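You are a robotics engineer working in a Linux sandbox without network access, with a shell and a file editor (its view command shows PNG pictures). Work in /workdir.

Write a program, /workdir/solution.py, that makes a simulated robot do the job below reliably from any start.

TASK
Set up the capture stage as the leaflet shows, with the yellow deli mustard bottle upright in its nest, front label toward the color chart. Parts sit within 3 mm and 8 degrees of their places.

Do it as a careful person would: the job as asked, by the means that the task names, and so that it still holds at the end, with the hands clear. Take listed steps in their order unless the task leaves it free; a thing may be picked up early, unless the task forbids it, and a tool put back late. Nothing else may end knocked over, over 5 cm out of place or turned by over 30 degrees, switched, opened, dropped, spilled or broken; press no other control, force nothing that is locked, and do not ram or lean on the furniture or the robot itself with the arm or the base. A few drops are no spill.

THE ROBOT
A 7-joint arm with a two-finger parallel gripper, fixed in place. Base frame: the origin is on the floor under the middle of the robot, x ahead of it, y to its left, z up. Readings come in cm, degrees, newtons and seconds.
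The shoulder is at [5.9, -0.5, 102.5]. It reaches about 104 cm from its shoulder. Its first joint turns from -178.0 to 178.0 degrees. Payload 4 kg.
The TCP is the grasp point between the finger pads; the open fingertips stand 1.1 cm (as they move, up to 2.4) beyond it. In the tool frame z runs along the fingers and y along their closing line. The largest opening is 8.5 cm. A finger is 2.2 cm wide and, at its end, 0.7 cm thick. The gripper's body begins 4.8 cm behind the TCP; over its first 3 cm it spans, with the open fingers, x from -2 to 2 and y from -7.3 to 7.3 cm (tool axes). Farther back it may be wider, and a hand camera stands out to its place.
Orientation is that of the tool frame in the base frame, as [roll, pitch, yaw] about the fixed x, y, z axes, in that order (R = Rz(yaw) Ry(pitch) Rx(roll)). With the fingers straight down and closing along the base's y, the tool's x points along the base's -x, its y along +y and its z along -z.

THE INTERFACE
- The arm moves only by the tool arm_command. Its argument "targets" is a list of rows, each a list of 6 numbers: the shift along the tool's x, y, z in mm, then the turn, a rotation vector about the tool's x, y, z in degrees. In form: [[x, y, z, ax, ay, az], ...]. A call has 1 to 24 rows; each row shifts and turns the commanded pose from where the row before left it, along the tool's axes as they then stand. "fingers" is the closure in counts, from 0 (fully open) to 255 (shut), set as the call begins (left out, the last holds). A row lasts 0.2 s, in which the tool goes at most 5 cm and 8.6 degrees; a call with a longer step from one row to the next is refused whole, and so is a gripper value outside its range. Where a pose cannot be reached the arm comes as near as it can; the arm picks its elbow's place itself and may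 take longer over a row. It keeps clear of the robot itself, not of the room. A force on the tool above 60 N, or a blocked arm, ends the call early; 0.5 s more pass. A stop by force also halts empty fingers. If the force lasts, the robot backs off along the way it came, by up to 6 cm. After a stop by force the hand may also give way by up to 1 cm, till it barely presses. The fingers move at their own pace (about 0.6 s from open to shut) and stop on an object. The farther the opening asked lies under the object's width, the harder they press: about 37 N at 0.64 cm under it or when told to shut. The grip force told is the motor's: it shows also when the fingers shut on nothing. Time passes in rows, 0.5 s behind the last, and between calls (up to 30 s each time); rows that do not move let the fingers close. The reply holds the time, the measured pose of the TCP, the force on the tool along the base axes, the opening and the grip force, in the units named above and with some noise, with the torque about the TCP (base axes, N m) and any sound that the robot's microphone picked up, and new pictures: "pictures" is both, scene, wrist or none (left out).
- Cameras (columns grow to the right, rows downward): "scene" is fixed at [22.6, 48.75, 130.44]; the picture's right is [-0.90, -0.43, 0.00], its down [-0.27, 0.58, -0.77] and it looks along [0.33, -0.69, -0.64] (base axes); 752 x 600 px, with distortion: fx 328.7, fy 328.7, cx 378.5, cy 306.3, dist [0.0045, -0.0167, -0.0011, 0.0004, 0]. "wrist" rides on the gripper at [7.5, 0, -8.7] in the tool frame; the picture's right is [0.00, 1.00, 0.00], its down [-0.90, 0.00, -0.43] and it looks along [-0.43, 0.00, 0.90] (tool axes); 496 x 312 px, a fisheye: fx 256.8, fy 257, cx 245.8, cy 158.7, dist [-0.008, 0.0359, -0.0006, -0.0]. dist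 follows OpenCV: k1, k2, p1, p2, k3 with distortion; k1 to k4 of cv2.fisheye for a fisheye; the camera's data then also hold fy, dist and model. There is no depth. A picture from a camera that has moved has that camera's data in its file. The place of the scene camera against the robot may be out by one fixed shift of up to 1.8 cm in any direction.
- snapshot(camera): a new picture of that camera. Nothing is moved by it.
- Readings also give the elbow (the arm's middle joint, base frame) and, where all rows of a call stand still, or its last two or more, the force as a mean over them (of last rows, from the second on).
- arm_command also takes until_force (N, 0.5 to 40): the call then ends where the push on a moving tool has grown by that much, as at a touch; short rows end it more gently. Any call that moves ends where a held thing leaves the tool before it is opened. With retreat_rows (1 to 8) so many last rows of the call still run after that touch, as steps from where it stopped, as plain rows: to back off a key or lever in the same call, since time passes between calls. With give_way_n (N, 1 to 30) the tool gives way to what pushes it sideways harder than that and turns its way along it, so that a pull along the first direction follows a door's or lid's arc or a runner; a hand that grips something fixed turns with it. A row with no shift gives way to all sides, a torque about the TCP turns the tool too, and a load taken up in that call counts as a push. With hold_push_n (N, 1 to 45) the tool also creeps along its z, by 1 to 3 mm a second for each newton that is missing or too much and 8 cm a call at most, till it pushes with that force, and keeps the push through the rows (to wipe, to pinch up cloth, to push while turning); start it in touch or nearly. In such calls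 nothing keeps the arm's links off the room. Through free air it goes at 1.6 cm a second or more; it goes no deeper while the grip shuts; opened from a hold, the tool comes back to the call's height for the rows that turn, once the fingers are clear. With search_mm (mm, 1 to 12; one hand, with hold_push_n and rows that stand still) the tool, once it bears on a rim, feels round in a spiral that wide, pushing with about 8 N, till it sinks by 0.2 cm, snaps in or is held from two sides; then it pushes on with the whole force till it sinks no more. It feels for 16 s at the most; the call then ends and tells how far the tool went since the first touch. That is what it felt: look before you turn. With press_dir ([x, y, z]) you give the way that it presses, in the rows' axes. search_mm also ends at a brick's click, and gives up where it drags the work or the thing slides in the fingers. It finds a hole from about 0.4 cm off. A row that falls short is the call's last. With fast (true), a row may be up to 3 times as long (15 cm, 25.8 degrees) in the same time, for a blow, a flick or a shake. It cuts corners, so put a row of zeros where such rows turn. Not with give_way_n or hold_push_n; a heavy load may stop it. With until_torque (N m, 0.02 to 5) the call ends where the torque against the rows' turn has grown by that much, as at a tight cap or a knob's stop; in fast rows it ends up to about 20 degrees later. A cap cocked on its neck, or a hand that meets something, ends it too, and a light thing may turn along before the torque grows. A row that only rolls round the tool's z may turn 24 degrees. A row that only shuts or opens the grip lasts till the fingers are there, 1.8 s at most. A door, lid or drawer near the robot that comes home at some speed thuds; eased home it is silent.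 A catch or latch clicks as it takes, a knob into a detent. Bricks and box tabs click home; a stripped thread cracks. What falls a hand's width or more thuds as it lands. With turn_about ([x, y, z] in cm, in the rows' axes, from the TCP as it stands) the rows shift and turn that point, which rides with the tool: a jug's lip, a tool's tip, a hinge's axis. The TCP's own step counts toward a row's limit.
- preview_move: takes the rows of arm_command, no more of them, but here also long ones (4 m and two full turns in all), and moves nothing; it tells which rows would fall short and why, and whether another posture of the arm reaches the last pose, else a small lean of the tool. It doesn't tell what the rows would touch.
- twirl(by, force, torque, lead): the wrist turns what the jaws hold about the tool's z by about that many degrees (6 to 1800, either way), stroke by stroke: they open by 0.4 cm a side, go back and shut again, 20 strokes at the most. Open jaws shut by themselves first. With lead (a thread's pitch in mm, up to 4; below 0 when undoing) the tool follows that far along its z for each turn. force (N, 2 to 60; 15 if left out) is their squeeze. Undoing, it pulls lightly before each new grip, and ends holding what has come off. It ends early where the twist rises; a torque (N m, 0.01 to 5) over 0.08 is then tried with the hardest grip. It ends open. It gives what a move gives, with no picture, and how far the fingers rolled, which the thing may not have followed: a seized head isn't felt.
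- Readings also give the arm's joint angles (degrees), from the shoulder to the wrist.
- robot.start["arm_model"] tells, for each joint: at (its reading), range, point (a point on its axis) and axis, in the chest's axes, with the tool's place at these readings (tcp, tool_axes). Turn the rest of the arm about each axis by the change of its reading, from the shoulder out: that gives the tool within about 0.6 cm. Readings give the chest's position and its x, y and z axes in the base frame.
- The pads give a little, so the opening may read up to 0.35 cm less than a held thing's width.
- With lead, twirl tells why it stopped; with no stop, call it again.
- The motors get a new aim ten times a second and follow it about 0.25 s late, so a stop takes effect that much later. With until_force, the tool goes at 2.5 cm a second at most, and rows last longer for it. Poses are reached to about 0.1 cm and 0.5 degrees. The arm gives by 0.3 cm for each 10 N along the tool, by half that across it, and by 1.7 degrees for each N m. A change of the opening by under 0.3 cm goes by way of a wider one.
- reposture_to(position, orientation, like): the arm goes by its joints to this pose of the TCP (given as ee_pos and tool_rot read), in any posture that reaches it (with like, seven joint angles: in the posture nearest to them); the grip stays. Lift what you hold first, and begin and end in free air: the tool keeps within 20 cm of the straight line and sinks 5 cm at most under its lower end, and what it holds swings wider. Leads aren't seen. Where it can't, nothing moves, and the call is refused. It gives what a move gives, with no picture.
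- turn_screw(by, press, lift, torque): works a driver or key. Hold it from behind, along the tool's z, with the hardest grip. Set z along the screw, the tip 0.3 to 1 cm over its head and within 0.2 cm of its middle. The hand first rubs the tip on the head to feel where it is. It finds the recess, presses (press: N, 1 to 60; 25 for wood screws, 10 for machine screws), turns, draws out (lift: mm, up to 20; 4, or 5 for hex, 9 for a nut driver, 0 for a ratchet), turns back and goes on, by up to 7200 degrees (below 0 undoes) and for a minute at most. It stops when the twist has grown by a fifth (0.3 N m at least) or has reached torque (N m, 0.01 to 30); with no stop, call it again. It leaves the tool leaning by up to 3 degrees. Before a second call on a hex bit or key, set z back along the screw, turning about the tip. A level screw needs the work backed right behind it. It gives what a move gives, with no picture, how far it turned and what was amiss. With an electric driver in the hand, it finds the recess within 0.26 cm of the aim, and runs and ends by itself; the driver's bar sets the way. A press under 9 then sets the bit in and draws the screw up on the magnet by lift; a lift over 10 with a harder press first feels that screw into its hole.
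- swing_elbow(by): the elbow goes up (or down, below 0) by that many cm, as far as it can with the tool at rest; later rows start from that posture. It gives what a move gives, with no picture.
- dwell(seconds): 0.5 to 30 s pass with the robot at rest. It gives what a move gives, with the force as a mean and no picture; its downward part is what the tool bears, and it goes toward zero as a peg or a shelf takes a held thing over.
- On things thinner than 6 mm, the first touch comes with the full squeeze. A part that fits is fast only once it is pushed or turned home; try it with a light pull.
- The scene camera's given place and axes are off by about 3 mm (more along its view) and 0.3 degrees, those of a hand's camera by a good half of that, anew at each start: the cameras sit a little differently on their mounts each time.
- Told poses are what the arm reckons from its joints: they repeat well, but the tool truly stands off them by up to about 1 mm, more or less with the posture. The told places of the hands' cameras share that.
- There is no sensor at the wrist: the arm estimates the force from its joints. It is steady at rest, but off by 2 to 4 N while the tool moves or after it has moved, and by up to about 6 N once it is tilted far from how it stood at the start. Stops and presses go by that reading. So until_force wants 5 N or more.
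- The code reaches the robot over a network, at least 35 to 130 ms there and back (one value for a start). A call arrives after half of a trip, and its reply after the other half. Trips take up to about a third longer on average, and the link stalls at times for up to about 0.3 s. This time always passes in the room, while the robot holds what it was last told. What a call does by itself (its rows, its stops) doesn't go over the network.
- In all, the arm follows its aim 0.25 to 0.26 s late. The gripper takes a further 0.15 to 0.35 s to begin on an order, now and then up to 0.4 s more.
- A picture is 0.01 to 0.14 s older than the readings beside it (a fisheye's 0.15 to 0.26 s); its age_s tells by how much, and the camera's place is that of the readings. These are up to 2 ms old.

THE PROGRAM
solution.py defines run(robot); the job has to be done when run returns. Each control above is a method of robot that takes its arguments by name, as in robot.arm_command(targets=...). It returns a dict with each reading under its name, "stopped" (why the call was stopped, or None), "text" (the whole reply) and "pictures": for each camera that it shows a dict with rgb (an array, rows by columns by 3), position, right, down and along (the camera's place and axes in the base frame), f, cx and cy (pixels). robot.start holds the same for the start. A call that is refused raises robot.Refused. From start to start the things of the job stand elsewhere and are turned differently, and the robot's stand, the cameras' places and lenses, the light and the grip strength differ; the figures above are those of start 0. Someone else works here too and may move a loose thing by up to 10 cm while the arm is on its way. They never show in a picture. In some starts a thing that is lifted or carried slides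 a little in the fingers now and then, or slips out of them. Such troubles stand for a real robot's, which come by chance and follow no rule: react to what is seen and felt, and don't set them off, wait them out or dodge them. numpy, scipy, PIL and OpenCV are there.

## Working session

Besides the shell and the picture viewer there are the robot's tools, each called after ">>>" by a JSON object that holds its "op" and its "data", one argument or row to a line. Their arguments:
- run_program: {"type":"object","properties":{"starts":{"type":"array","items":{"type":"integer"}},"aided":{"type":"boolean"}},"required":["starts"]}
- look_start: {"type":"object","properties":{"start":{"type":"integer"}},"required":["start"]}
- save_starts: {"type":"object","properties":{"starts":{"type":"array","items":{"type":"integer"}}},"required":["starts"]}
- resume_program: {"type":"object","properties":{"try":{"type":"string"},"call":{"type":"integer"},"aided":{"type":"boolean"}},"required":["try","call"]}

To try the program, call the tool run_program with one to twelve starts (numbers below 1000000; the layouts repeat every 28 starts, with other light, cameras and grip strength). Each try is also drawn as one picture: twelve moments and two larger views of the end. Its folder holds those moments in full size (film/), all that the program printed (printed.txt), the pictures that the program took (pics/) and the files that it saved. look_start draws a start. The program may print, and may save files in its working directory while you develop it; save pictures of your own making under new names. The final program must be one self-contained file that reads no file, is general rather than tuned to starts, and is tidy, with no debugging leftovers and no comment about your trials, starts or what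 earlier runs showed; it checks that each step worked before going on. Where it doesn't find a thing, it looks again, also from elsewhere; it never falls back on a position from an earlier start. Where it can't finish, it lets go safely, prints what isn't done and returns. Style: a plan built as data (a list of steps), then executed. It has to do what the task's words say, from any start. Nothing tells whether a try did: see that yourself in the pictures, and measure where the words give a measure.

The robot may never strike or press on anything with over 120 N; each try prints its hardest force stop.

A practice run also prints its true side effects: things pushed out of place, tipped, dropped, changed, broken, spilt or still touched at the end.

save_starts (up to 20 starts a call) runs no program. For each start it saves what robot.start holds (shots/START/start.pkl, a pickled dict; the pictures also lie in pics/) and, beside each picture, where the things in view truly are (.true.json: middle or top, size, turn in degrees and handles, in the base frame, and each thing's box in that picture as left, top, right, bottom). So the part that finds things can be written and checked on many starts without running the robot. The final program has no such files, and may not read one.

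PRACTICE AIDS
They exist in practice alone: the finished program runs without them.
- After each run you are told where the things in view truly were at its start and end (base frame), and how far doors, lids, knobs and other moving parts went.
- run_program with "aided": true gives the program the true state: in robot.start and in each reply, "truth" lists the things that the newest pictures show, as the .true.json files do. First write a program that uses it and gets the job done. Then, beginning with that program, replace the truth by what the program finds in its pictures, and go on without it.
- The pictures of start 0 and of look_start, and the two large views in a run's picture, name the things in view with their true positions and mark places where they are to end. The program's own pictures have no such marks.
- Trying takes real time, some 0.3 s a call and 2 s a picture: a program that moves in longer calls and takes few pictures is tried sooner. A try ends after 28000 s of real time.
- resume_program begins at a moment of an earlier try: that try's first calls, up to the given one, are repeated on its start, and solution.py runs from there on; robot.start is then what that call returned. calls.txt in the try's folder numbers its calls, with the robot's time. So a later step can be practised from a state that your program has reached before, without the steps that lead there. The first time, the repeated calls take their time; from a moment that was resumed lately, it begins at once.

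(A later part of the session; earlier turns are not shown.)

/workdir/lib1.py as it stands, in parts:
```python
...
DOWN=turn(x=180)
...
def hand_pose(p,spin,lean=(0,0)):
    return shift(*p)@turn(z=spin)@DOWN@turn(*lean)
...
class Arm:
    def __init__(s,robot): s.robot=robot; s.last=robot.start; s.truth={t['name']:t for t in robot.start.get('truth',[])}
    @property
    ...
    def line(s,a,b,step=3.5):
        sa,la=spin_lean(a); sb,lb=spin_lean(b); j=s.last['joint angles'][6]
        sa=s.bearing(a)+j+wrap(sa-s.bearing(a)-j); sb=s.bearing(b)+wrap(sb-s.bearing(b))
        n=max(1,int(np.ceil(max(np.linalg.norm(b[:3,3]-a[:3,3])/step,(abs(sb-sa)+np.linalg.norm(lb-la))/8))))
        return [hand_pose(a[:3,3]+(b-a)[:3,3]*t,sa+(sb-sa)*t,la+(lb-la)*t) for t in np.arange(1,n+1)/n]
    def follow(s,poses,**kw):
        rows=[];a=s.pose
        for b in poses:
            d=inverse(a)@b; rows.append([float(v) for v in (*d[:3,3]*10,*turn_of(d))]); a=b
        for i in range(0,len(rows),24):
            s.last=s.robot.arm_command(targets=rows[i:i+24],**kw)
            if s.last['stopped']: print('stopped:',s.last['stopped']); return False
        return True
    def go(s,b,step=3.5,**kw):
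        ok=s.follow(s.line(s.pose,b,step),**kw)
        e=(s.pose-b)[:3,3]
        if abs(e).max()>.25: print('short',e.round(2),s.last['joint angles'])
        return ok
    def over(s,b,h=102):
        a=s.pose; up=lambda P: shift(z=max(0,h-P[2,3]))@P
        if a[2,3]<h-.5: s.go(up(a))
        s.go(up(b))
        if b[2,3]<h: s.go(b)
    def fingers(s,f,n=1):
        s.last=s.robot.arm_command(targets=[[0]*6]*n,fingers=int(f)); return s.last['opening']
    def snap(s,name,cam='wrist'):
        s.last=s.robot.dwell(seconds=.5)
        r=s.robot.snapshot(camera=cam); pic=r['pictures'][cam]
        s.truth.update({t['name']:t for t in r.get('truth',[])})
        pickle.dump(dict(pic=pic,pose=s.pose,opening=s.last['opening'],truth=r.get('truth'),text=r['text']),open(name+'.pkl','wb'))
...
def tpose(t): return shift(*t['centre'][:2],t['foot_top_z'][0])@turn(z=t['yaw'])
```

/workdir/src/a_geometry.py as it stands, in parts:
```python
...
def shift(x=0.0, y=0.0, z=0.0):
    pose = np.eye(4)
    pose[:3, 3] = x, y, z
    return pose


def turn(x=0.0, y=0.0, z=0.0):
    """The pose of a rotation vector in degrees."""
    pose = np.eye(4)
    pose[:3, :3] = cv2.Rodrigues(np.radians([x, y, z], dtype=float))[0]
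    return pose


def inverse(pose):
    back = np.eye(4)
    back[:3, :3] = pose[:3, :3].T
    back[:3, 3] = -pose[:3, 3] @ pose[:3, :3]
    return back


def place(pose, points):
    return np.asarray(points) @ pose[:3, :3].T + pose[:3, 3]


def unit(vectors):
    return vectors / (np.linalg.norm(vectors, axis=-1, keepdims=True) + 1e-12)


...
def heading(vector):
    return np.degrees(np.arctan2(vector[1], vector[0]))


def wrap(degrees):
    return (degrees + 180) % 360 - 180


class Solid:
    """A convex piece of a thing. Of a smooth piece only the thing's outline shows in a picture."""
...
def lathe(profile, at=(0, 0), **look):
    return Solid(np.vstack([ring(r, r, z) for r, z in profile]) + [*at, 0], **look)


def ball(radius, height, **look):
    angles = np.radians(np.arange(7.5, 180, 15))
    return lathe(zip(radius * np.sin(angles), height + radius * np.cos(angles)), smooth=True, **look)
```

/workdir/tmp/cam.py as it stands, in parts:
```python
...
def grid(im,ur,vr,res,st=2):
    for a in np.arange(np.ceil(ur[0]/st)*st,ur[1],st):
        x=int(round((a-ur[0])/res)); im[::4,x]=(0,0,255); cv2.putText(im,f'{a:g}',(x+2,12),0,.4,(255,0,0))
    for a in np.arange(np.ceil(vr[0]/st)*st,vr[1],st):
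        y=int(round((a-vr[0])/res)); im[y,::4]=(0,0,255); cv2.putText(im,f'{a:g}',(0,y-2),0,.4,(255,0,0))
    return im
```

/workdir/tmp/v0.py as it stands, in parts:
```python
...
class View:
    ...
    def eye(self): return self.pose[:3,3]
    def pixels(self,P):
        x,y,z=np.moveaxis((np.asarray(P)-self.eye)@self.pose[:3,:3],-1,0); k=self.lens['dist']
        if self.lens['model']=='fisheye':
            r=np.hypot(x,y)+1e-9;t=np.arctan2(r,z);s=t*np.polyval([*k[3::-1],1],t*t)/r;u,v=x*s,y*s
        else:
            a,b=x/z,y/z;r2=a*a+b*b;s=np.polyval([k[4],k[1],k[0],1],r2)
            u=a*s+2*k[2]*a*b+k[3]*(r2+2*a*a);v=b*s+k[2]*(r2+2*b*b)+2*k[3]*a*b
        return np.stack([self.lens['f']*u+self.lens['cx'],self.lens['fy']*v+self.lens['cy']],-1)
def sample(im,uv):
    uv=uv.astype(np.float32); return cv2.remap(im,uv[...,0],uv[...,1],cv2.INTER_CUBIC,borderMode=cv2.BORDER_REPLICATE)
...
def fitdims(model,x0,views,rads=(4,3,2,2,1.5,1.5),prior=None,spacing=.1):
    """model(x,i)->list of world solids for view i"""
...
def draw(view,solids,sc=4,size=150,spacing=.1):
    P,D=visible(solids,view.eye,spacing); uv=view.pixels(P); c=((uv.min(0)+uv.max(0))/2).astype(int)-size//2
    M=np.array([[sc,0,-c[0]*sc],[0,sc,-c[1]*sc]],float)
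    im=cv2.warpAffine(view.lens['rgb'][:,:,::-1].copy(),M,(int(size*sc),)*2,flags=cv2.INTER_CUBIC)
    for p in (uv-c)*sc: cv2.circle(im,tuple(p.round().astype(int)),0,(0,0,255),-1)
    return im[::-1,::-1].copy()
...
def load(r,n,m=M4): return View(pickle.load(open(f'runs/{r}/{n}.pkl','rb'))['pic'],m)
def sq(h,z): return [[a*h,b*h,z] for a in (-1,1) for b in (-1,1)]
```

View /workdir/tmp/a.png

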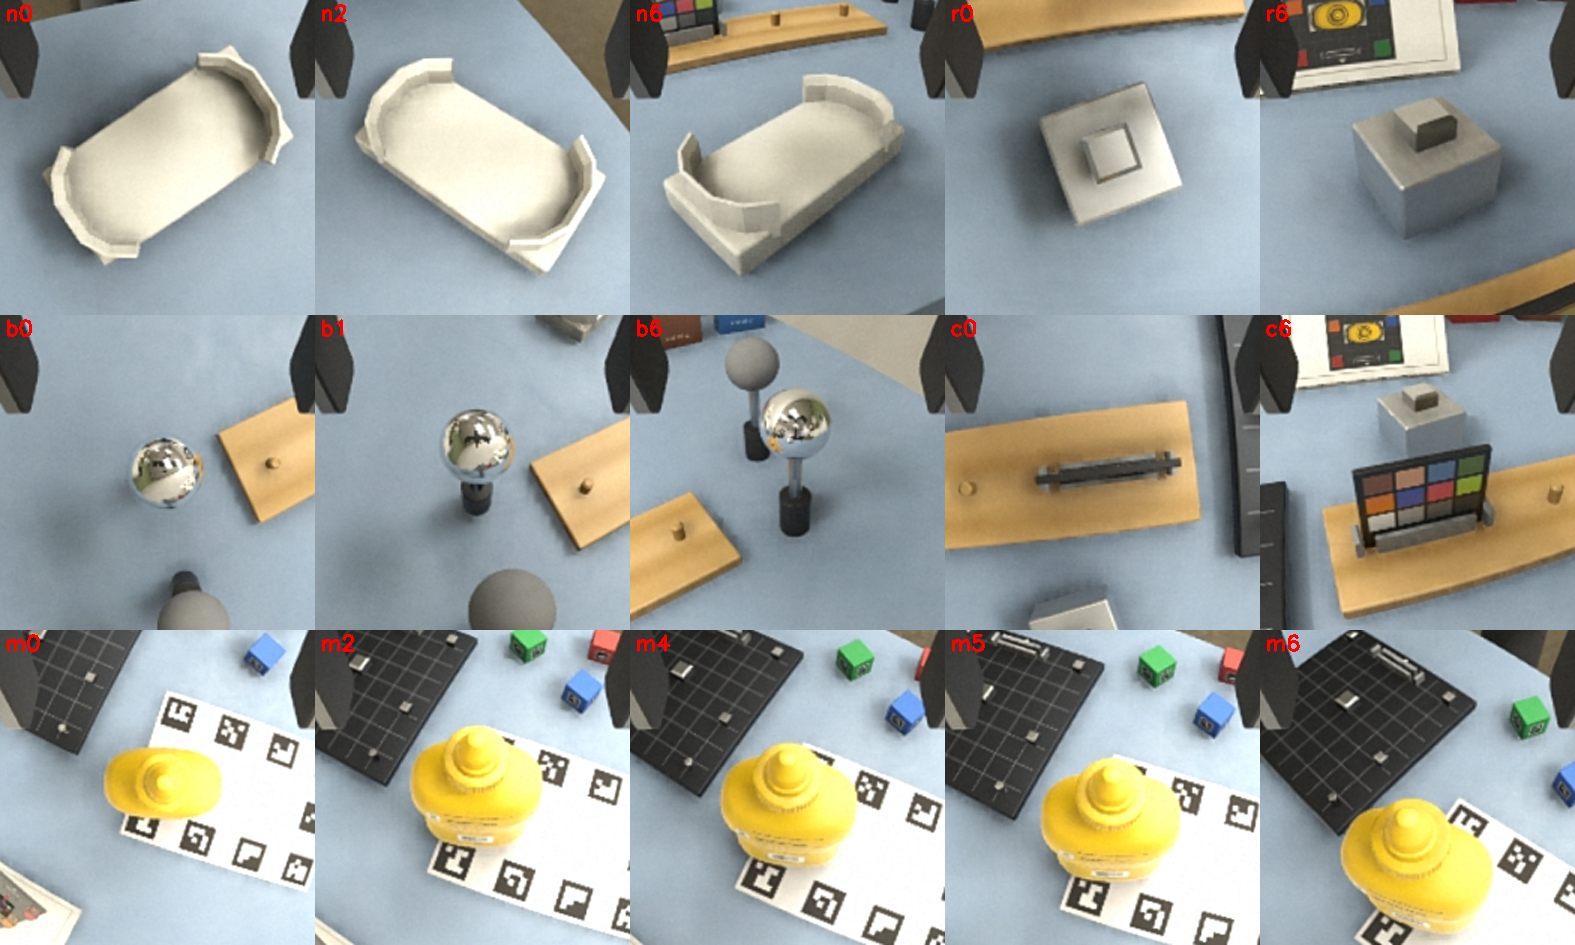

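```bash
cd /workdir; cat > tmp/d2.py <<'E'
exec(open('tmp/v0.py').read())
import sys; sys.path.insert(0,'tmp'); from cam import grid
def ortho(v,P,ur,vr,res):
    U,V=np.meshgrid(np.arange(ur[0],ur[1]-1e-6,res),np.arange(vr[0],vr[1]-1e-6,res))
    return sample(v.lens['rgb'][:,:,::-1].copy(),v.pixels(place(P,np.dstack([U,V,0*U]))))
W=lambda x,pts: place(shift(x[0],x[1],74.0+x[3])@turn(z=x[2]*20),pts)
R=[load('008_start4',f'r{k}') for k in range(7)]
def riser(x,i): return [Solid(W(x,sq(x[4],0)+sq(x[4],x[5]))),Solid(W(x,sq(x[6],x[5])+sq(x[6],x[7]-x[8])+sq(x[6]-x[9],x[7])))]
xr=fitdims(riser,[72.9,-6.4,15/20,0,2.3,3,.9,4.1,.2,.15],R,prior=[1,1,1,.02,1,1,1,1,.05,.05])
B=[load('008_start4',f'b{k}') for k in range(1,7)]
def bal(x,i): return [Solid(W(x,ball(x[4],x[5]).corners),smooth=True),Solid(W(x,lathe([(x[6],0),(x[6],x[7])]).corners),smooth=True),Solid(W(x,lathe([(x[8],x[7]),(x[8],6.5)]).corners),smooth=True)]
xb=fitdims(bal,[62,-25.8,0,0,1.9,7.9,.95,2.6,.35],B,prior=[1,1,.001,.02,1,1,1,1,1],spacing=.2)
C=[load('008_start4',f'c{k}') for k in range(7)]
def ch(x,i): return [Solid(W(x,list(itertools.product((-x[4],x[4]),(-x[5],x[5]),(1,5)))))]
xc=fitdims(ch,[63.4,-4.3,-86/20,.9,3.2,.2],C)
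N=[load('008_start4',f'n{k}') for k in range(7)]
def nb(x,i): return [Solid(W(x,list(itertools.product((-x[4],x[4]),(-x[5],x[5]),(0,x[6])))))]
xn=fitdims(nb,[47.1,-7.7,-65/20,0,5.2,2.4,1.4],N,prior=[1,1,1,.02,1,1,1])
P=shift(xn[0],xn[1],74)@turn(z=xn[2]*20)
ims=[grid(ortho(N[k],P@shift(z=h),(-6,6),(-3.5,3.5),.016),(-6,6),(-3.5,3.5),.016,1) for k,h in ((0,3),(0,xn[6]),(4,3),(5,3))]
top=np.vstack([np.hstack(ims[:2]),np.hstack(ims[2:])])
bot=np.hstack([draw(R[6],riser(xr,0),3,125),draw(B[5],bal(xb,0),3,125),draw(C[6],ch(xc,0),3,125),draw(N[6],nb(xn,0),375/170+1e-9,170)])
cv2.imwrite('tmp/a.png',np.vstack([top,bot]))
E
time python3 tmp/d2.py
```

```text
fit [ 7.2925e+01 -6.4030e+00  7.5200e-01  9.0000e-03  2.2370e+00  3.0360e+00
  8.9000e-01  4.2080e+00  1.7700e-01  1.6500e-01] res 0.46
fit [ 6.2078e+01 -2.5819e+01  0.0000e+00  1.3000e-02  1.8990e+00  7.9990e+00
  9.6200e-01  2.9140e+00  3.8600e-01] res 0.32
fit [63.478 -4.292 -4.32   0.944  3.161  0.21 ] res 0.32
fit [47.14  -7.753 -3.258  0.089  5.26   2.566  1.557] res 0.51
real	0m17.650s
user	0m28.751s
sys	0m0.468s
```

View /workdir/tmp/a.png

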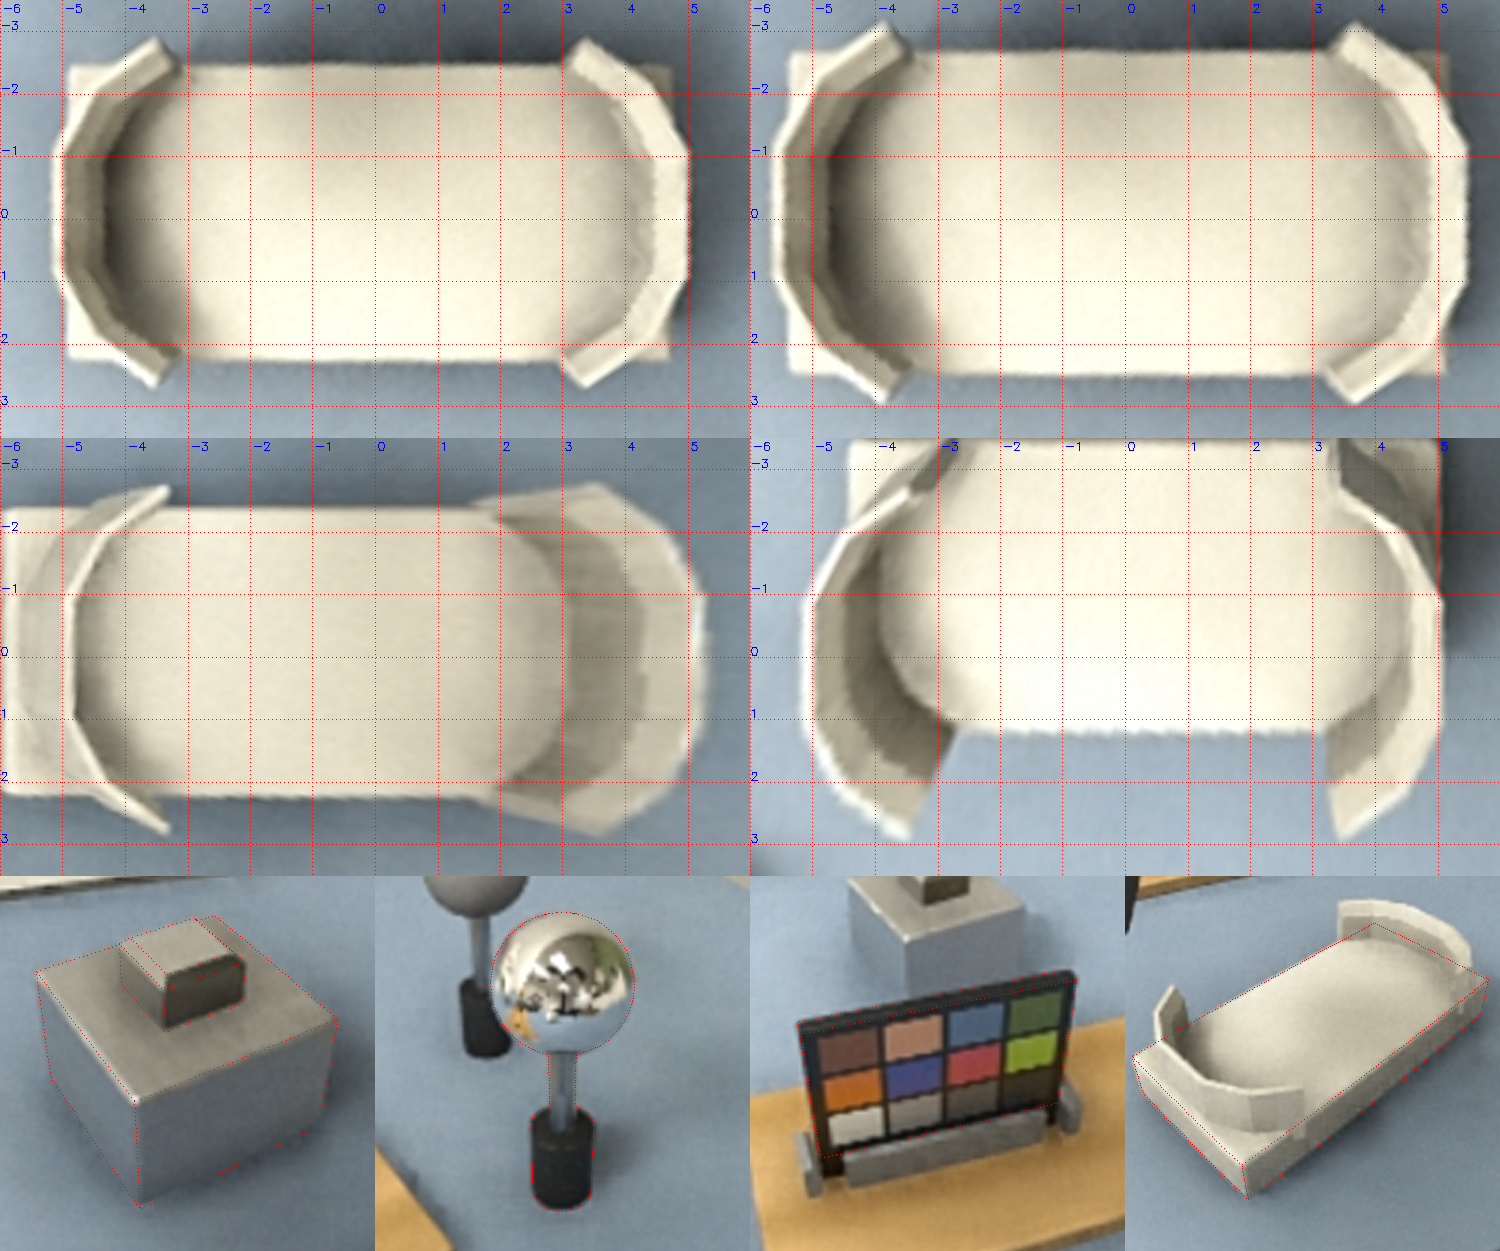

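```bash
cd /workdir; cat > tmp/d3.py <<'E'
exec(open('tmp/v0.py').read())
np.set_printoptions(suppress=True)
import sys; sys.path.insert(0,'tmp'); from cam import grid
def ortho(v,P,ur,vr,res):
    U,V=np.meshgrid(np.arange(ur[0],ur[1]-1e-6,res),np.arange(vr[0],vr[1]-1e-6,res))
    return sample(v.lens['rgb'][:,:,::-1].copy(),v.pixels(place(P,np.dstack([U,V,0*U]))))
W=lambda x,pts: place(shift(x[0],x[1],74.0+x[3])@turn(z=x[2]*20),pts)
N=[load('008_start4',f'n{k}') for k in range(7)]
def nb(x,i):
    out=np.array([[x[7],x[8]],[x[9],x[10]],[x[11],x[12]]]); inn=out*[x[13],x[14]]
    out=np.vstack([out,out[::-1]*[1,-1]]); inn=np.vstack([inn,inn[::-1]*[1,-1]])
    S=[Solid(W(x,list(itertools.product((-x[4],x[4]),(-x[5],x[5]),(0,x[6])))))]
    for s in (1,-1):
        for k in range(5):
            p=[[*(s*c[j]),z] for j in (k,k+1) for c,z in ((out,x[6]),(out,x[15]),(inn,x[6]),(inn,x[16]))]
            S.append(Solid(W(x,p),smooth=True))
    return S
xn=fitdims(nb,[47.1,-7.7,-65/20,0,5.26,2.57,1.6,3.5,2.78,4.5,2.1,5.15,.95,.89,.85,3,2.4],N,rads=(3,2,1.5,1.5),prior=[1,1,1,.02]+[.2]*9+[.02,.02,.1,.05],spacing=.2)
P=shift(67.7,32.4,74.4)@turn(z=-66)@turn(x=90)
v=load('006_start4','m0')
im=grid(ortho(v,P,(-6,6),(-1,20),.028)[::-1].copy(),(-6,6),(-20,1),.028,1)
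cv2.imwrite('tmp/a.png',np.hstack([im,np.vstack([draw(N[k],nb(xn,0),375/170+1e-9,170) for k in (0,6)])]))
E
time python3 tmp/d3.py
cat > ex1.py <<'E'
def run(robot):
    A=Arm(robot)
    sc=robot.start['pictures']['scene']; C=np.array(sc['position']); d=unit(np.array([.70,.62,-.25]))
    def grab(name,H,open_):
        A.fingers(open_); A.over(H,104 if 'mustard' in name else 95); print(name,'grip',A.fingers(255),A.last['grip_force'],A.last['wrist_force']); A.snap(name[:4]+'_grip')
        A.go(shift(z=8)@H); A.snap(name[:4]+'_lift'); print(A.last['text'],A.truth[name])
    def back(H,h):
        A.over(shift(z=.1)@H,h); A.fingers(0); A.go(shift(z=h-H[2,3])@H)
    name='deli mustard bottle'; T=tpose(A.truth[name]); H=hand_pose(T[:3,3]+[0,0,16.9],A.truth[name]['yaw']+90,(0,15))
    grab(name,H,80)
    for k,sp in enumerate((0,45,90,-45,-90)):
        A.over(hand_pose(C+d*30+[0,0,0],heading(d)+sp,(0,15)),110); A.snap(f'bot{k}','scene'); print(A.truth[name])
    A.go(hand_pose([50,10,112],24,(0,15)))
    back(H,104)
E
cat src/a_geometry.py lib1.py ex1.py > solution.py
```

```text
fit [47.136 -7.734 -3.254  0.048  5.233  2.556  1.627  3.454  2.79   4.449
  2.077  5.077  0.902  0.924  0.898  3.11   2.414] res 0.46
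real	0m8.660s
user	0m16.096s
sys	0m0.271s
```

View /workdir/tmp/a.png

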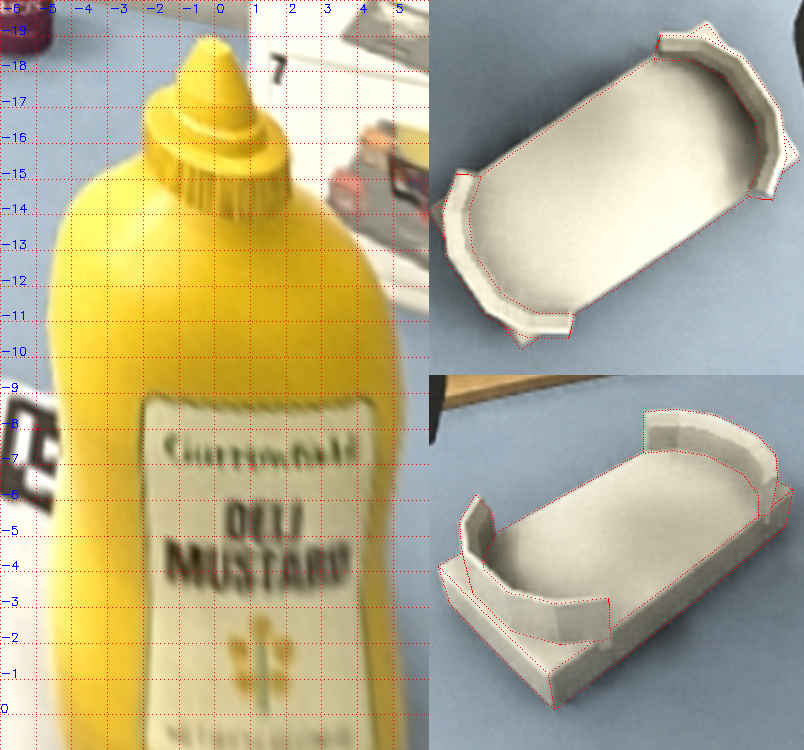

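```bash
cd /workdir; sed -i "s/H=hand_pose(T\[:3,3\]+\[0,0,16.9\],A.truth\[name\]\['yaw'\]+90,(0,15))/H=hand_pose(T[:3,3]+[0,0,15.7],A.truth[name]['yaw']+90,(0,15))@shift(z=-1.6)/" ex1.py; cat src/a_geometry.py lib1.py ex1.py > solution.py; grep -n "15.7" solution.py
```

```text
196:    name='deli mustard bottle'; T=tpose(A.truth[name]); H=hand_pose(T[:3,3]+[0,0,15.7],A.truth[name]['yaw']+90,(0,15))@shift(z=-1.6)
```

>>> {"op": "run_program", "data": {
  "starts": [4],
  "aided": true
}}

```text
start 4: the program ran to its end; ended at 57 s after 32 calls; force stops 0; side effects: none; picture: runs/009_start4/film.png
truly, at the start (base frame, cm): capture stage middle [59.0, 13.0, 75.6], turned -90.0 degrees; riser block middle [72.9, -6.4, 76.0], turned 15.0 degrees; bottle nest middle [47.1, -7.7, 75.5], turned -65.0 degrees; deli mustard bottle middle [67.7, 32.4, 83.7], turned -66.0 degrees; red marker cube middle [42.8, 36.4, 75.5], turned 100.0 degrees; green marker cube middle [47.1, 28.4, 75.5], turned 153.0 degrees; blue marker cube middle [50.3, 36.3, 75.5], turned -107.0 degrees; orange marker cube middle [54.3, 57.2, 75.5], turned 92.0 degrees; matt reference ball middle [70.0, -27.5, 78.9], turned -99.0 degrees; mirror reference ball middle [62.0, -25.8, 78.9], turned -124.0 degrees; color chart middle [63.4, -4.3, 77.4], turned -86.0 degrees; plywood parts rest middle [63.8, -10.3, 75.0], turned -86.0 degrees; capture stage leaflet middle [92.8, 9.1, 87.3], turned -93.0 degrees; small marker board middle [65.0, 40.4, 74.2], turned -83.0 degrees
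truly, at the end (base frame, cm): capture stage middle [59.0, 13.0, 75.6], turned -90.0 degrees; riser block middle [72.9, -6.4, 76.0], turned 15.0 degrees; bottle nest middle [47.1, -7.7, 75.5], turned -65.0 degrees; deli mustard bottle middle [68.0, 32.6, 83.7], turned -66.0 degrees; red marker cube middle [42.8, 36.4, 75.5], turned 100.0 degrees; green marker cube middle [47.1, 28.4, 75.5], turned 153.0 degrees; blue marker cube middle [50.3, 36.3, 75.5], turned -107.0 degrees; orange marker cube middle [54.3, 57.2, 75.5], turned 92.0 degrees; matt reference ball middle [70.0, -27.5, 78.9], turned -99.0 degrees; mirror reference ball middle [62.0, -25.8, 78.9], turned -124.0 degrees; color chart middle [63.4, -4.3, 77.4], turned -86.0 degrees; small marker board middle [65.0, 40.5, 74.2], turned -83.0 degrees; capture stage leaflet middle [92.8, 9.1, 87.3], turned -93.0 degrees; small can of beets middle [99.0, 48.0, 77.7], turned -72.0 degrees
deli mustard bottle grip 3.67 21.6 [-0.9, -2.2, 5.7]
short [-0.    0.02 -0.51] [22.5, 46.9, -14.5, 48.3, 12.8, 71.6, -9.7]
t: 13.3
ee_pos: [67.35, 32.23, 99.19]
tool_rot: [-179.8, -14.5, 24.0]
wrist_force: [-0.2, -1.4, -3.9]
mean force: [-0.11, -1.34, -3.86]
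torque: [0.39, 0.02, 0.18]
opening: 3.67
grip_force: 22.1
joint angles: [22.5, 46.9, -14.5, 48.4, 12.8, 71.5, -9.8]
elbow: [34.48, 11.21, 131.39]
chest position: [0.03, 0.0, 102.48]
chest axes: [[1.0, 0.0, -0.0001], [0.0, 1.0, 0.0], [0.0001, 0.0, 1.0]] {'name': 'deli mustard bottle', 'centre': [67.8, 32.4, 90.8], 'size': [9.1, 5.5, 18.6], 'yaw': -66.0, 'tilt': 0, 'foot_top_z': [81.4, 100.1]}
{'name': 'deli mustard bottle', 'centre': [28.1, -29.0, 114.4], 'size': [9.1, 5.5, 18.6], 'yaw': -49.0, 'tilt': 1, 'foot_top_z': [105.0, 123.7]}
{'name': 'deli mustard bottle', 'centre': [27.9, -28.8, 114.4], 'size': [9.1, 5.5, 18.6], 'yaw': -17.0, 'tilt': 1, 'foot_top_z': [105.1, 123.8]}
{'name': 'deli mustard bottle', 'centre': [27.0, -29.5, 114.4], 'size': [9.1, 5.5, 18.6], 'yaw': 87.0, 'tilt': 1, 'foot_top_z': [105.1, 123.8]}
{'name': 'deli mustard bottle', 'centre': [28.2, -29.5, 114.4], 'size': [9.1, 5.5, 18.6], 'yaw': -94.0, 'tilt': 1, 'foot_top_z': [105.0, 123.7]}
{'name': 'deli mustard bottle', 'centre': [28.1, -29.9, 114.4], 'size': [9.1, 5.5, 18.6], 'yaw': -138.0, 'tilt': 1, 'foot_top_z': [105.1, 123.8]}
short [0.13 0.1  0.41] [27.0, 47.5, -2.7, 59.1, 3.9, 57.9, -5.7]
short [ 0.02 -0.09 -0.5 ] [26.9, 45.5, -2.8, 41.9, 3.0, 77.8, -5.0]
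```

```bash
cd /workdir; cat > tmp/d4.py <<'E'
exec(open('tmp/v0.py').read())
np.set_printoptions(suppress=True)
import sys; sys.path.insert(0,'tmp'); from cam import grid
def ortho(v,P,ur,vr,res):
    U,V=np.meshgrid(np.arange(ur[0],ur[1]-1e-6,res),np.arange(vr[0],vr[1]-1e-6,res))
    return sample(v.lens['rgb'][:,:,::-1].copy(),v.pixels(place(P,np.dstack([U,V,0*U]))))
ims=[]
for k,yaw in ((0,-49),(4,-138)):
    d=pickle.load(open(f'runs/009_start4/bot{k}.pkl','rb')); v=View(d['pic'],np.eye(4))
    t=[t for t in d['truth'] if 'mustard' in t['name']][0]
    P=shift(*t['centre'])@turn(z=-48.5)@shift(z=-9.3-.9)@turn(x=90)
    ims.append(grid(ortho(v,P,(-6,6),(-1,21),.028)[::-1].copy(),(-6,6),(-21,1),.028,1))
d=pickle.load(open(f'runs/009_start4/deli_lift.pkl','rb'))
w=cv2.resize(d['pic']['rgb'][::-1,::-1,::-1],None,fx=1.26,fy=1.26)[:393]
d=pickle.load(open(f'runs/009_start4/deli_grip.pkl','rb'))
w2=cv2.resize(d['pic']['rgb'][::-1,::-1,::-1],None,fx=1.26,fy=1.26)[:393]
cv2.imwrite('tmp/a.png',np.hstack(ims+[np.vstack([w2,w])]))
E
python3 tmp/d4.py
```

```text
(no output)
```

View /workdir/tmp/a.png

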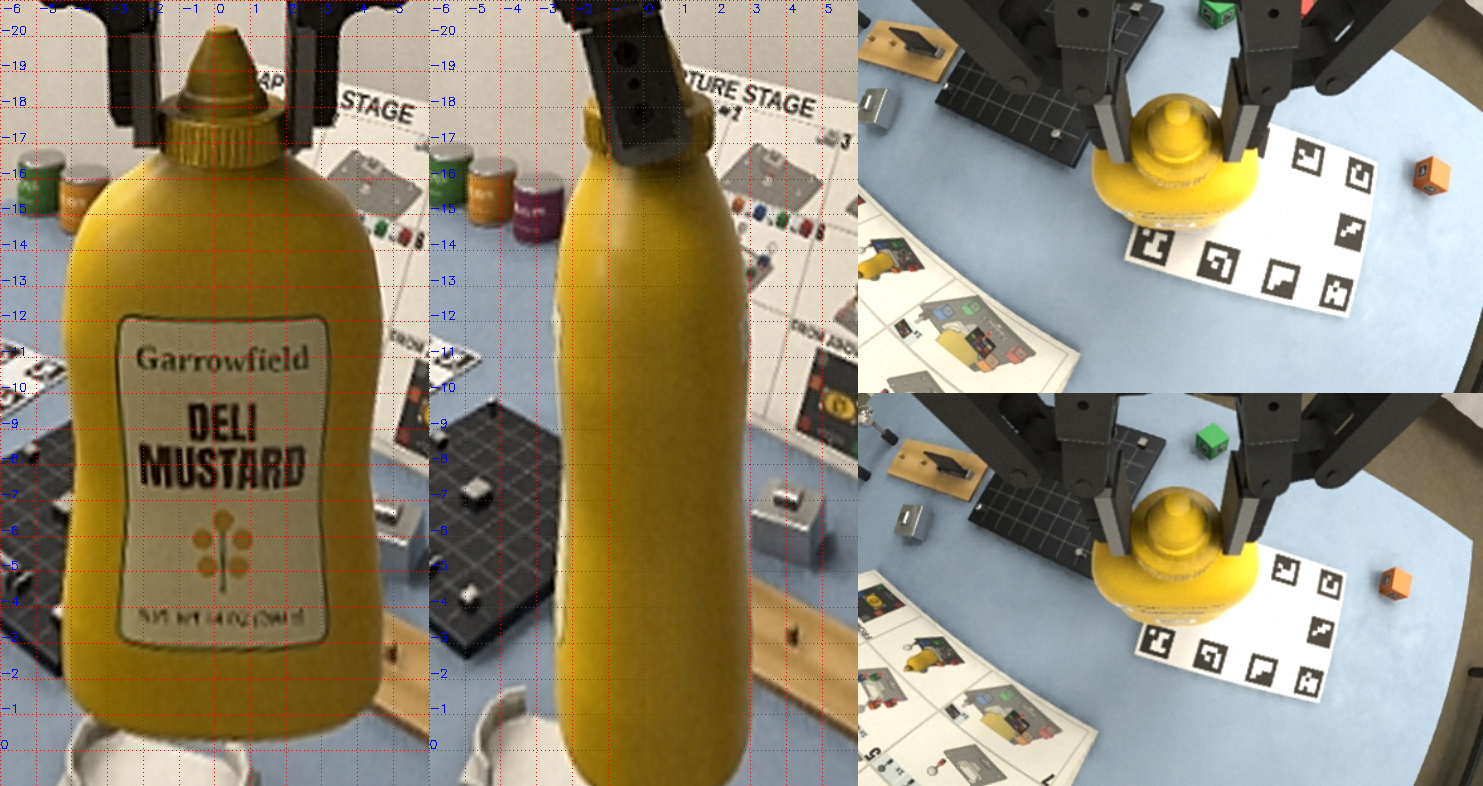

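```bash
cd /workdir
python3 - <<'E'
s=open('lib1.py').read()
s=s.replace("s.robot=robot; s.last=robot.start;","s.robot=robot; s.last=robot.start; s.cmd=s.pose;")
s=s.replace("rows=[];a=s.pose","rows=[];a=s.cmd").replace("print('stopped:',s.last['stopped']); return False\n        return True","print('stopped:',s.last['stopped']); s.cmd=s.pose; return False\n        s.cmd=a\n        return True")
s=s.replace("s.line(s.pose,b,step)","s.line(s.cmd,b,step)").replace("a=s.pose; up=","a=s.cmd; up=").replace("abs(e).max()>.25","ok and abs(e).max()>.3")
open('lib1.py','w').write(s)
E
cat > ex1.py <<'E'
def tip(w): return 1.1+5.715*(np.cos(np.arcsin((3.71-(8.5-w)/2)/5.715))-np.cos(np.arcsin(3.71/5.715)))
def run(robot):
    np.set_printoptions(suppress=True,precision=2)
    A=Arm(robot)
    S=shift(59.07,12.96,75.6)@turn(z=-90)
    def job(name,seat,yaws,tipz,w,offs,eng,phi=0,last=(0,0)):
        T=tpose(A.truth[name]); A.over(shift(*T[:2,3],92)@DOWN,95); A.snap('x'); T=tpose(A.truth[name])
        best=None
        for y in yaws:
          for f in (0,180):
            G=hand_pose([0,0,tipz+tip(w)],y+f+phi)
            for y2 in yaws:
                c=max(abs(wrap(heading((T@G)[:3,0])-heading(T[:3,3]))),abs(wrap(heading((S@seat@turn(z=y2)@G)[:3,0])-10)))
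                if best is None or c<best[0]: best=(c,G,S@seat@turn(z=y2))
        _,G,Q=best
        A.fingers(max(0,(8.5-w-2)*30)); A.over(T@G,92); print(name,A.fingers(255),A.last['grip_force'],A.last['wrist_force']); A.snap(name[:4]+'_grip')
        G=inverse(tpose(A.truth[name]))@A.pose; G=hand_pose([G[0,3],0*G[1,3],G[2,3]] if abs(G[0,0])>.7 else [0,G[1,3],G[2,3]],heading(best[1][:3,0]))
        A.over(shift(z=eng+1)@Q@G,95 if 'must' not in name else 104); A.snap(name[:4]+'_hover'); print(A.truth[name])
        for o in offs+[last]:
            H=Q@G@shift(*o); A.go(shift(z=eng+.3)@H); e0=(inverse(H)@A.pose)[:2,3]
            A.go(shift(z=-.3)@H,step=.2,until_force=8)
            e=(inverse(Q@G)@A.pose)[:3,3]
            print('  off',o,'e0',e0,'end',e,'F',A.last['wrist_force'],A.last['text'].count('sound'))
            if o is not last: A.go(shift(z=eng+.6)@A.cmd)
        A.snap(name[:4]+'_in'); print(A.truth[name])
        A.fingers(max(0,(8.5-w-1)*30)); A.go(shift(z=8)@A.cmd); A.snap(name[:4]+'_out'); print(A.truth[name])
    O=[(0,0),(.1,0),(.2,0),(.3,0),(0,.15),(0,.25),(-.2,0),(-.3,0)]
    job('riser block',shift(0,-.5),(0,90,180,270),.8,4.6,O,1.2)
    job('bottle nest',shift(0,-.5,3),(0,180),.25,5.2,O,1.2)
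    job('mirror reference ball',shift(7.8,8),range(0,360,30),6.6,3.8,O,1.6)
    job('green marker cube',shift(7.8,-7.8),(0,90,180,270),.8,3,O,1.1)
    job('color chart',shift(0,-7.8),(0,),2.5,6.4,O,1.0,90)
E
cat src/a_geometry.py lib1.py ex1.py > solution.py
```

```text
(no output)
```

>>> {"op": "run_program", "data": {
  "starts": [4],
  "aided": true
}}

```text
start 4: the program ran to its end; ended at 283 s after 234 calls; force stops 0; side effects: none; picture: runs/010_start4/film.png
truly, at the start (base frame, cm): capture stage middle [59.0, 13.0, 75.6], turned -90.0 degrees; riser block middle [72.9, -6.4, 76.0], turned 15.0 degrees; bottle nest middle [47.1, -7.7, 75.5], turned -65.0 degrees; deli mustard bottle middle [67.7, 32.4, 83.7], turned -66.0 degrees; red marker cube middle [42.8, 36.4, 75.5], turned 100.0 degrees; green marker cube middle [47.1, 28.4, 75.5], turned 153.0 degrees; blue marker cube middle [50.3, 36.3, 75.5], turned -107.0 degrees; orange marker cube middle [54.3, 57.2, 75.5], turned 92.0 degrees; matt reference ball middle [70.0, -27.5, 78.9], turned -99.0 degrees; mirror reference ball middle [62.0, -25.8, 78.9], turned -124.0 degrees; color chart middle [63.4, -4.3, 77.4], turned -86.0 degrees; plywood parts rest middle [63.8, -10.3, 75.0], turned -86.0 degrees; capture stage leaflet middle [92.8, 9.1, 87.3], turned -93.0 degrees; small marker board middle [65.0, 40.4, 74.2], turned -83.0 degrees
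truly, at the end (base frame, cm): capture stage middle [59.0, 13.0, 75.6], turned -90.0 degrees; riser block middle [58.5, 13.0, 77.4], turned 0.0 degrees; bottle nest middle [58.6, 12.9, 79.9], turned 90.0 degrees; deli mustard bottle middle [67.7, 32.4, 83.7], turned -66.0 degrees; red marker cube middle [42.8, 36.4, 75.5], turned 100.0 degrees; green marker cube middle [51.2, 5.2, 76.9], turned 90.0 degrees; blue marker cube middle [50.3, 36.3, 75.5], turned -107.0 degrees; orange marker cube middle [54.3, 57.2, 75.5], turned 92.0 degrees; matt reference ball middle [70.0, -27.5, 78.9], turned -99.0 degrees; mirror reference ball middle [67.6, 1.8, 75.5], turned -75.0 degrees; color chart middle [51.2, 12.9, 77.9], turned -91.0 degrees; plywood parts rest middle [63.8, -10.3, 75.0], turned -86.0 degrees; small marker board middle [65.0, 40.4, 74.2], turned -83.0 degrees; capture stage leaflet middle [92.8, 9.1, 87.3], turned -93.0 degrees
'green marker cube', 'centre': [51.2, 5.2, 76.9], 'size': [3.0, 3.0, 3.0], 'yaw': 90.0, 'tilt': 0, 'foot_top_z': [75.4, 78.4]}
{'name': 'green marker cube', 'centre': [51.2, 5.2, 76.9], 'size': [3.0, 3.0, 3.0], 'yaw': 90.0, 'tilt': 0, 'foot_top_z': [75.4, 78.4]}
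color chart 6.39 21.6 [-0.4, 0.0, -0.7]
{'name': 'color chart', 'centre': [51.3, 13.0, 80.1], 'size': [6.4, 0.4, 5.0], 'yaw': -91.0, 'tilt': 0, 'foot_top_z': [77.6, 82.6]}
stopped: stopped in row 6: the force on the tool changed by as much as was asked; the commanded pose now lies on the row's line, as far along as the tool got
  off (0, 0) e0 [-0.03  0.  ] end [ 0.03 -0.04 -0.84] F [-0.1, -0.8, -0.3] 0
stopped: stopped in row 5: the force on the tool changed by as much as was asked; the commanded pose now lies on the row's line, as far along as the tool got
  off (0.1, 0) e0 [-0.05  0.04] end [ 0.11 -0.02 -0.91] F [-0.6, -0.5, 1.0] 0
stopped: stopped in row 6: the force on the tool changed by as much as was asked; the commanded pose now lies on the row's line, as far along as the tool got
  off (0.2, 0) e0 [-0.1   0.02] end [ 0.18  0.05 -0.89] F [0.2, -0.2, 1.1] 0
stopped: stopped in row 6: the force on the tool changed by as much as was asked; the commanded pose now lies on the row's line, as far along as the tool got
  off (0.3, 0) e0 [-0.05 -0.01] end [ 0.27 -0.02 -0.88] F [-0.7, 1.0, 0.3] 0
stopped: stopped in row 6: the force on the tool changed by as much as was asked; the commanded pose now lies on the row's line, as far along as the tool got
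  off (0, 0.15) e0 [0.04 0.03] end [ 0.03  0.14 -0.85] F [0.0, -1.1, 0.5] 0
stopped: stopped in row 6: the force on the tool changed by as much as was asked; the commanded pose now lies on the row's line, as far along as the tool got
  off (0, 0.25) e0 [-0.06  0.1 ] end [ 0.01  0.28 -0.89] F [-0.1, -0.5, 0.9] 0
  off (-0.2, 0) e0 [-0.05  0.  ] end [-0.15 -0.03  0.2 ] F [2.2, 0.2, 2.8] 0
  off (-0.3, 0) e0 [ 0.02 -0.02] end [-0.21 -0.01  0.21] F [2.3, 0.0, 2.9] 0
stopped: stopped in row 6: the force on the tool changed by as much as was asked; the commanded pose now lies on the row's line, as far along as the tool got
  off (0, 0) e0 [-0.03 -0.05] end [-0.12 -0.05 -0.76] F [-0.5, -0.8, -0.1] 0
{'name': 'color chart', 'centre': [51.2, 13.0, 78.9], 'size': [6.4, 0.4, 5.0], 'yaw': -90.0, 'tilt': 1, 'foot_top_z': [76.4, 81.4]}
{'name': 'color chart', 'centre': [51.2, 12.9, 77.9], 'size': [6.4, 0.4, 5.0], 'yaw': -91.0, 'tilt': 0, 'foot_top_z': [75.4, 80.4]}
```

```bash
cd /workdir; grep -v "^stopped" runs/010_start4/printed.txt | sed "s/'size': [^]]*], //" | cut -c1-150; grep "^stopped" runs/010_start4/printed.txt | cut -c1-200| sed 's/[0-9.]\+/N/g' | sort | uniq -c
```

```text
riser block 4.61 22.0 [1.1, -0.4, -0.6]
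{'name': 'riser block', 'centre': [58.5, 13.0, 79.9], 'yaw': 0.0, 'tilt': 0, 'foot_top_z': [77.8, 81.9]}
  off (0, 0) e0 [-0.04 -0.04] end [ 0.03 -0.05  0.18] F [0.1, -0.8, 1.2] 0
  off (0.1, 0) e0 [-0.04  0.  ] end [ 0.04 -0.06 -1.03] F [-1.3, -1.1, 0.2] 0
  off (0.2, 0) e0 [0.16 0.02] end [ 0.27  0.03 -1.23] F [-0.4, 0.0, 0.0] 0
  off (0.3, 0) e0 [0.06 0.01] end [ 0.36  0.   -1.2 ] F [-0.5, 0.1, -1.3] 0
  off (0, 0.15) e0 [-0.02 -0.01] end [-0.08  0.01  0.19] F [0.4, 1.9, 0.9] 0
  off (0, 0.25) e0 [ 0.02 -0.02] end [ 0.02  0.28 -1.22] F [-0.7, 0.0, 0.5] 0
  off (-0.2, 0) e0 [-0.06 -0.01] end [-0.08  0.02  0.15] F [4.6, 0.1, 0.5] 0
  off (-0.3, 0) e0 [ 0.01 -0.04] end [-0.1   0.    0.19] F [4.8, 0.3, -0.4] 0
  off (0, 0) e0 [-0.03 -0.03] end [ 0.02 -0.02  0.21] F [-1.3, -0.1, 2.6] 0
{'name': 'riser block', 'centre': [58.5, 13.0, 77.4], 'yaw': 0.0, 'tilt': 0, 'foot_top_z': [75.4, 79.5]}
{'name': 'riser block', 'centre': [58.5, 13.0, 77.4], 'yaw': 0.0, 'tilt': 0, 'foot_top_z': [75.4, 79.5]}
bottle nest 5.2 22.2 [0.1, -0.8, 0.7]
{'name': 'bottle nest', 'centre': [58.5, 13.0, 82.3], 'yaw': 90.0, 'tilt': 0, 'foot_top_z': [80.8, 83.8]}
  off (0, 0) e0 [ 0.02 -0.05] end [ 0.07 -0.09  0.2 ] F [-0.1, -0.5, 1.3] 0
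  off (0.1, 0) e0 [ 0.03 -0.04] end [ 0.17 -0.03 -0.61] F [1.1, -0.3, -1.0] 0
  off (0.2, 0) e0 [-0.04 -0.03] end [ 0.17 -0.05  0.21] F [0.0, -1.0, -1.0] 0
  off (0.3, 0) e0 [-0.04  0.  ] end [ 0.21  0.03 -0.72] F [-0.3, 0.0, -0.2] 0
  off (0, 0.15) e0 [ 0.08 -0.04] end [0.04 0.06 0.22] F [-2.1, 0.4, 1.8] 0
  off (0, 0.25) e0 [ 0.1  -0.05] end [ 0.12  0.08 -0.73] F [-1.4, -0.2, 1.6] 0
  off (-0.2, 0) e0 [-0.06  0.1 ] end [-0.27  0.16 -0.9 ] F [-0.2, -1.1, 0.7] 0
  off (-0.3, 0) e0 [-0.   -0.09] end [-0.28  0.01 -0.87] F [-1.3, -0.3, -0.4] 0
  off (0, 0) e0 [-0.03 -0.04] end [ 0.02 -0.01  0.23] F [-0.3, 0.1, 2.0] 0
{'name': 'bottle nest', 'centre': [58.6, 12.9, 79.9], 'yaw': 90.0, 'tilt': 0, 'foot_top_z': [78.4, 81.4]}
{'name': 'bottle nest', 'centre': [58.6, 12.9, 79.9], 'yaw': 90.0, 'tilt': 0, 'foot_top_z': [78.4, 81.4]}
mirror reference ball 3.76 21.9 [-0.6, 0.1, -0.2]
{'name': 'mirror reference ball', 'centre': [67.0, 5.1, 83.1], 'yaw': -90.0, 'tilt': 0, 'foot_top_z': [78.2, 88.0]}
  off (0, 0) e0 [-0.04 -0.01] end [-0.03  0.01  0.19] F [0.0, -1.0, 1.8] 0
  off (0.1, 0) e0 [-0.09  0.  ] end [ 0.02 -0.01  0.2 ] F [-0.6, 0.2, -0.1] 0
  off (0.2, 0) e0 [-0.12  0.05] end [ 0.15 -0.02  0.19] F [0.2, -0.2, 0.5] 0
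  off (0.3, 0) e0 [-0.09 -0.02] end [0.27 0.   0.15] F [0.2, 1.1, -0.8] 0
  off (0, 0.15) e0 [-0.02  0.04] end [ 0.03  0.18 -1.61] F [1.0, -0.1, -0.6] 0
  off (0, 0.25) e0 [-0.1  0. ] end [ 0.01  0.25 -1.62] F [-0.2, 0.2, 0.2] 0
  off (-0.2, 0) e0 [-0.12  0.05] end [-0.3   0.04 -1.63] F [-0.8, -1.6, -1.4] 0
  off (-0.3, 0) e0 [ 0.07 -0.03] end [-0.18 -0.03 -1.63] F [0.8, -0.7, -0.4] 0
  off (0, 0) e0 [-0.1  -0.01] end [-0.02 -0.03 -1.63] F [-0.2, -1.2, 0.2] 0
{'name': 'mirror reference ball', 'centre': [66.6, 5.1, 82.2], 'yaw': -89.0, 'tilt': 8, 'foot_top_z': [77.1, 87.3]}
{'name': 'mirror reference ball', 'centre': [67.6, 1.8, 75.5], 'yaw': -75.0, 'tilt': 83, 'foot_top_z': [72.5, 78.6]}
green marker cube 2.99 21.3 [0.4, -1.7, 1.1]
{'name': 'green marker cube', 'centre': [51.2, 5.2, 79.3], 'yaw': 90.0, 'tilt': 1, 'foot_top_z': [77.8, 80.9]}
  off (0, 0) e0 [-0.13 -0.04] end [-0.09 -0.11  0.15] F [0.3, -0.8, -0.4] 0
  off (0.1, 0) e0 [-0.11 -0.06] end [-0.03 -0.04  0.17] F [-0.2, -0.7, -0.6] 0
  off (0.2, 0) e0 [-0.18 -0.06] end [-0.01 -0.09  0.17] F [-2.3, 0.5, 1.8] 0
  off (0.3, 0) e0 [-0.15 -0.02] end [ 0.25 -0.1  -1.01] F [-0.1, 0.6, 1.1] 0
  off (0, 0.15) e0 [-0.09  0.02] end [-0.06  0.05  0.21] F [-0.2, 1.9, 3.5] 0
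  off (0, 0.25) e0 [-0.08  0.08] end [-0.07  0.31 -1.01] F [1.4, -0.2, 0.6] 0
  off (-0.2, 0) e0 [-0.03  0.01] end [-0.16 -0.01  0.18] F [-0.3, -0.6, 3.0] 0
  off (-0.3, 0) e0 [-0.01  0.04] end [-0.15  0.04  0.18] F [2.2, 0.0, 5.1] 0
  off (0, 0) e0 [-0.02 -0.03] end [-0.05 -0.02  0.19] F [-0.6, -1.4, 3.3] 0
{'name': 'green marker cube', 'centre': [51.2, 5.2, 76.9], 'yaw': 90.0, 'tilt': 0, 'foot_top_z': [75.4, 78.4]}
{'name': 'green marker cube', 'centre': [51.2, 5.2, 76.9], 'yaw': 90.0, 'tilt': 0, 'foot_top_z': [75.4, 78.4]}
color chart 6.39 21.6 [-0.4, 0.0, -0.7]
{'name': 'color chart', 'centre': [51.3, 13.0, 80.1], 'yaw': -91.0, 'tilt': 0, 'foot_top_z': [77.6, 82.6]}
  off (0, 0) e0 [-0.03  0.  ] end [ 0.03 -0.04 -0.84] F [-0.1, -0.8, -0.3] 0
  off (0.1, 0) e0 [-0.05  0.04] end [ 0.11 -0.02 -0.91] F [-0.6, -0.5, 1.0] 0
  off (0.2, 0) e0 [-0.1   0.02] end [ 0.18  0.05 -0.89] F [0.2, -0.2, 1.1] 0
  off (0.3, 0) e0 [-0.05 -0.01] end [ 0.27 -0.02 -0.88] F [-0.7, 1.0, 0.3] 0
  off (0, 0.15) e0 [0.04 0.03] end [ 0.03  0.14 -0.85] F [0.0, -1.1, 0.5] 0
  off (0, 0.25) e0 [-0.06  0.1 ] end [ 0.01  0.28 -0.89] F [-0.1, -0.5, 0.9] 0
  off (-0.2, 0) e0 [-0.05  0.  ] end [-0.15 -0.03  0.2 ] F [2.2, 0.2, 2.8] 0
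  off (-0.3, 0) e0 [ 0.02 -0.02] end [-0.21 -0.01  0.21] F [2.3, 0.0, 2.9] 0
  off (0, 0) e0 [-0.03 -0.05] end [-0.12 -0.05 -0.76] F [-0.5, -0.8, -0.1] 0
{'name': 'color chart', 'centre': [51.2, 13.0, 78.9], 'yaw': -90.0, 'tilt': 1, 'foot_top_z': [76.4, 81.4]}
{'name': 'color chart', 'centre': [51.2, 12.9, 77.9], 'yaw': -91.0, 'tilt': 0, 'foot_top_z': [75.4, 80.4]}
     23 stopped: stopped in row N: the force on the tool changed by as much as was asked; the commanded pose now lies on the row's line, as far along as the tool got
```

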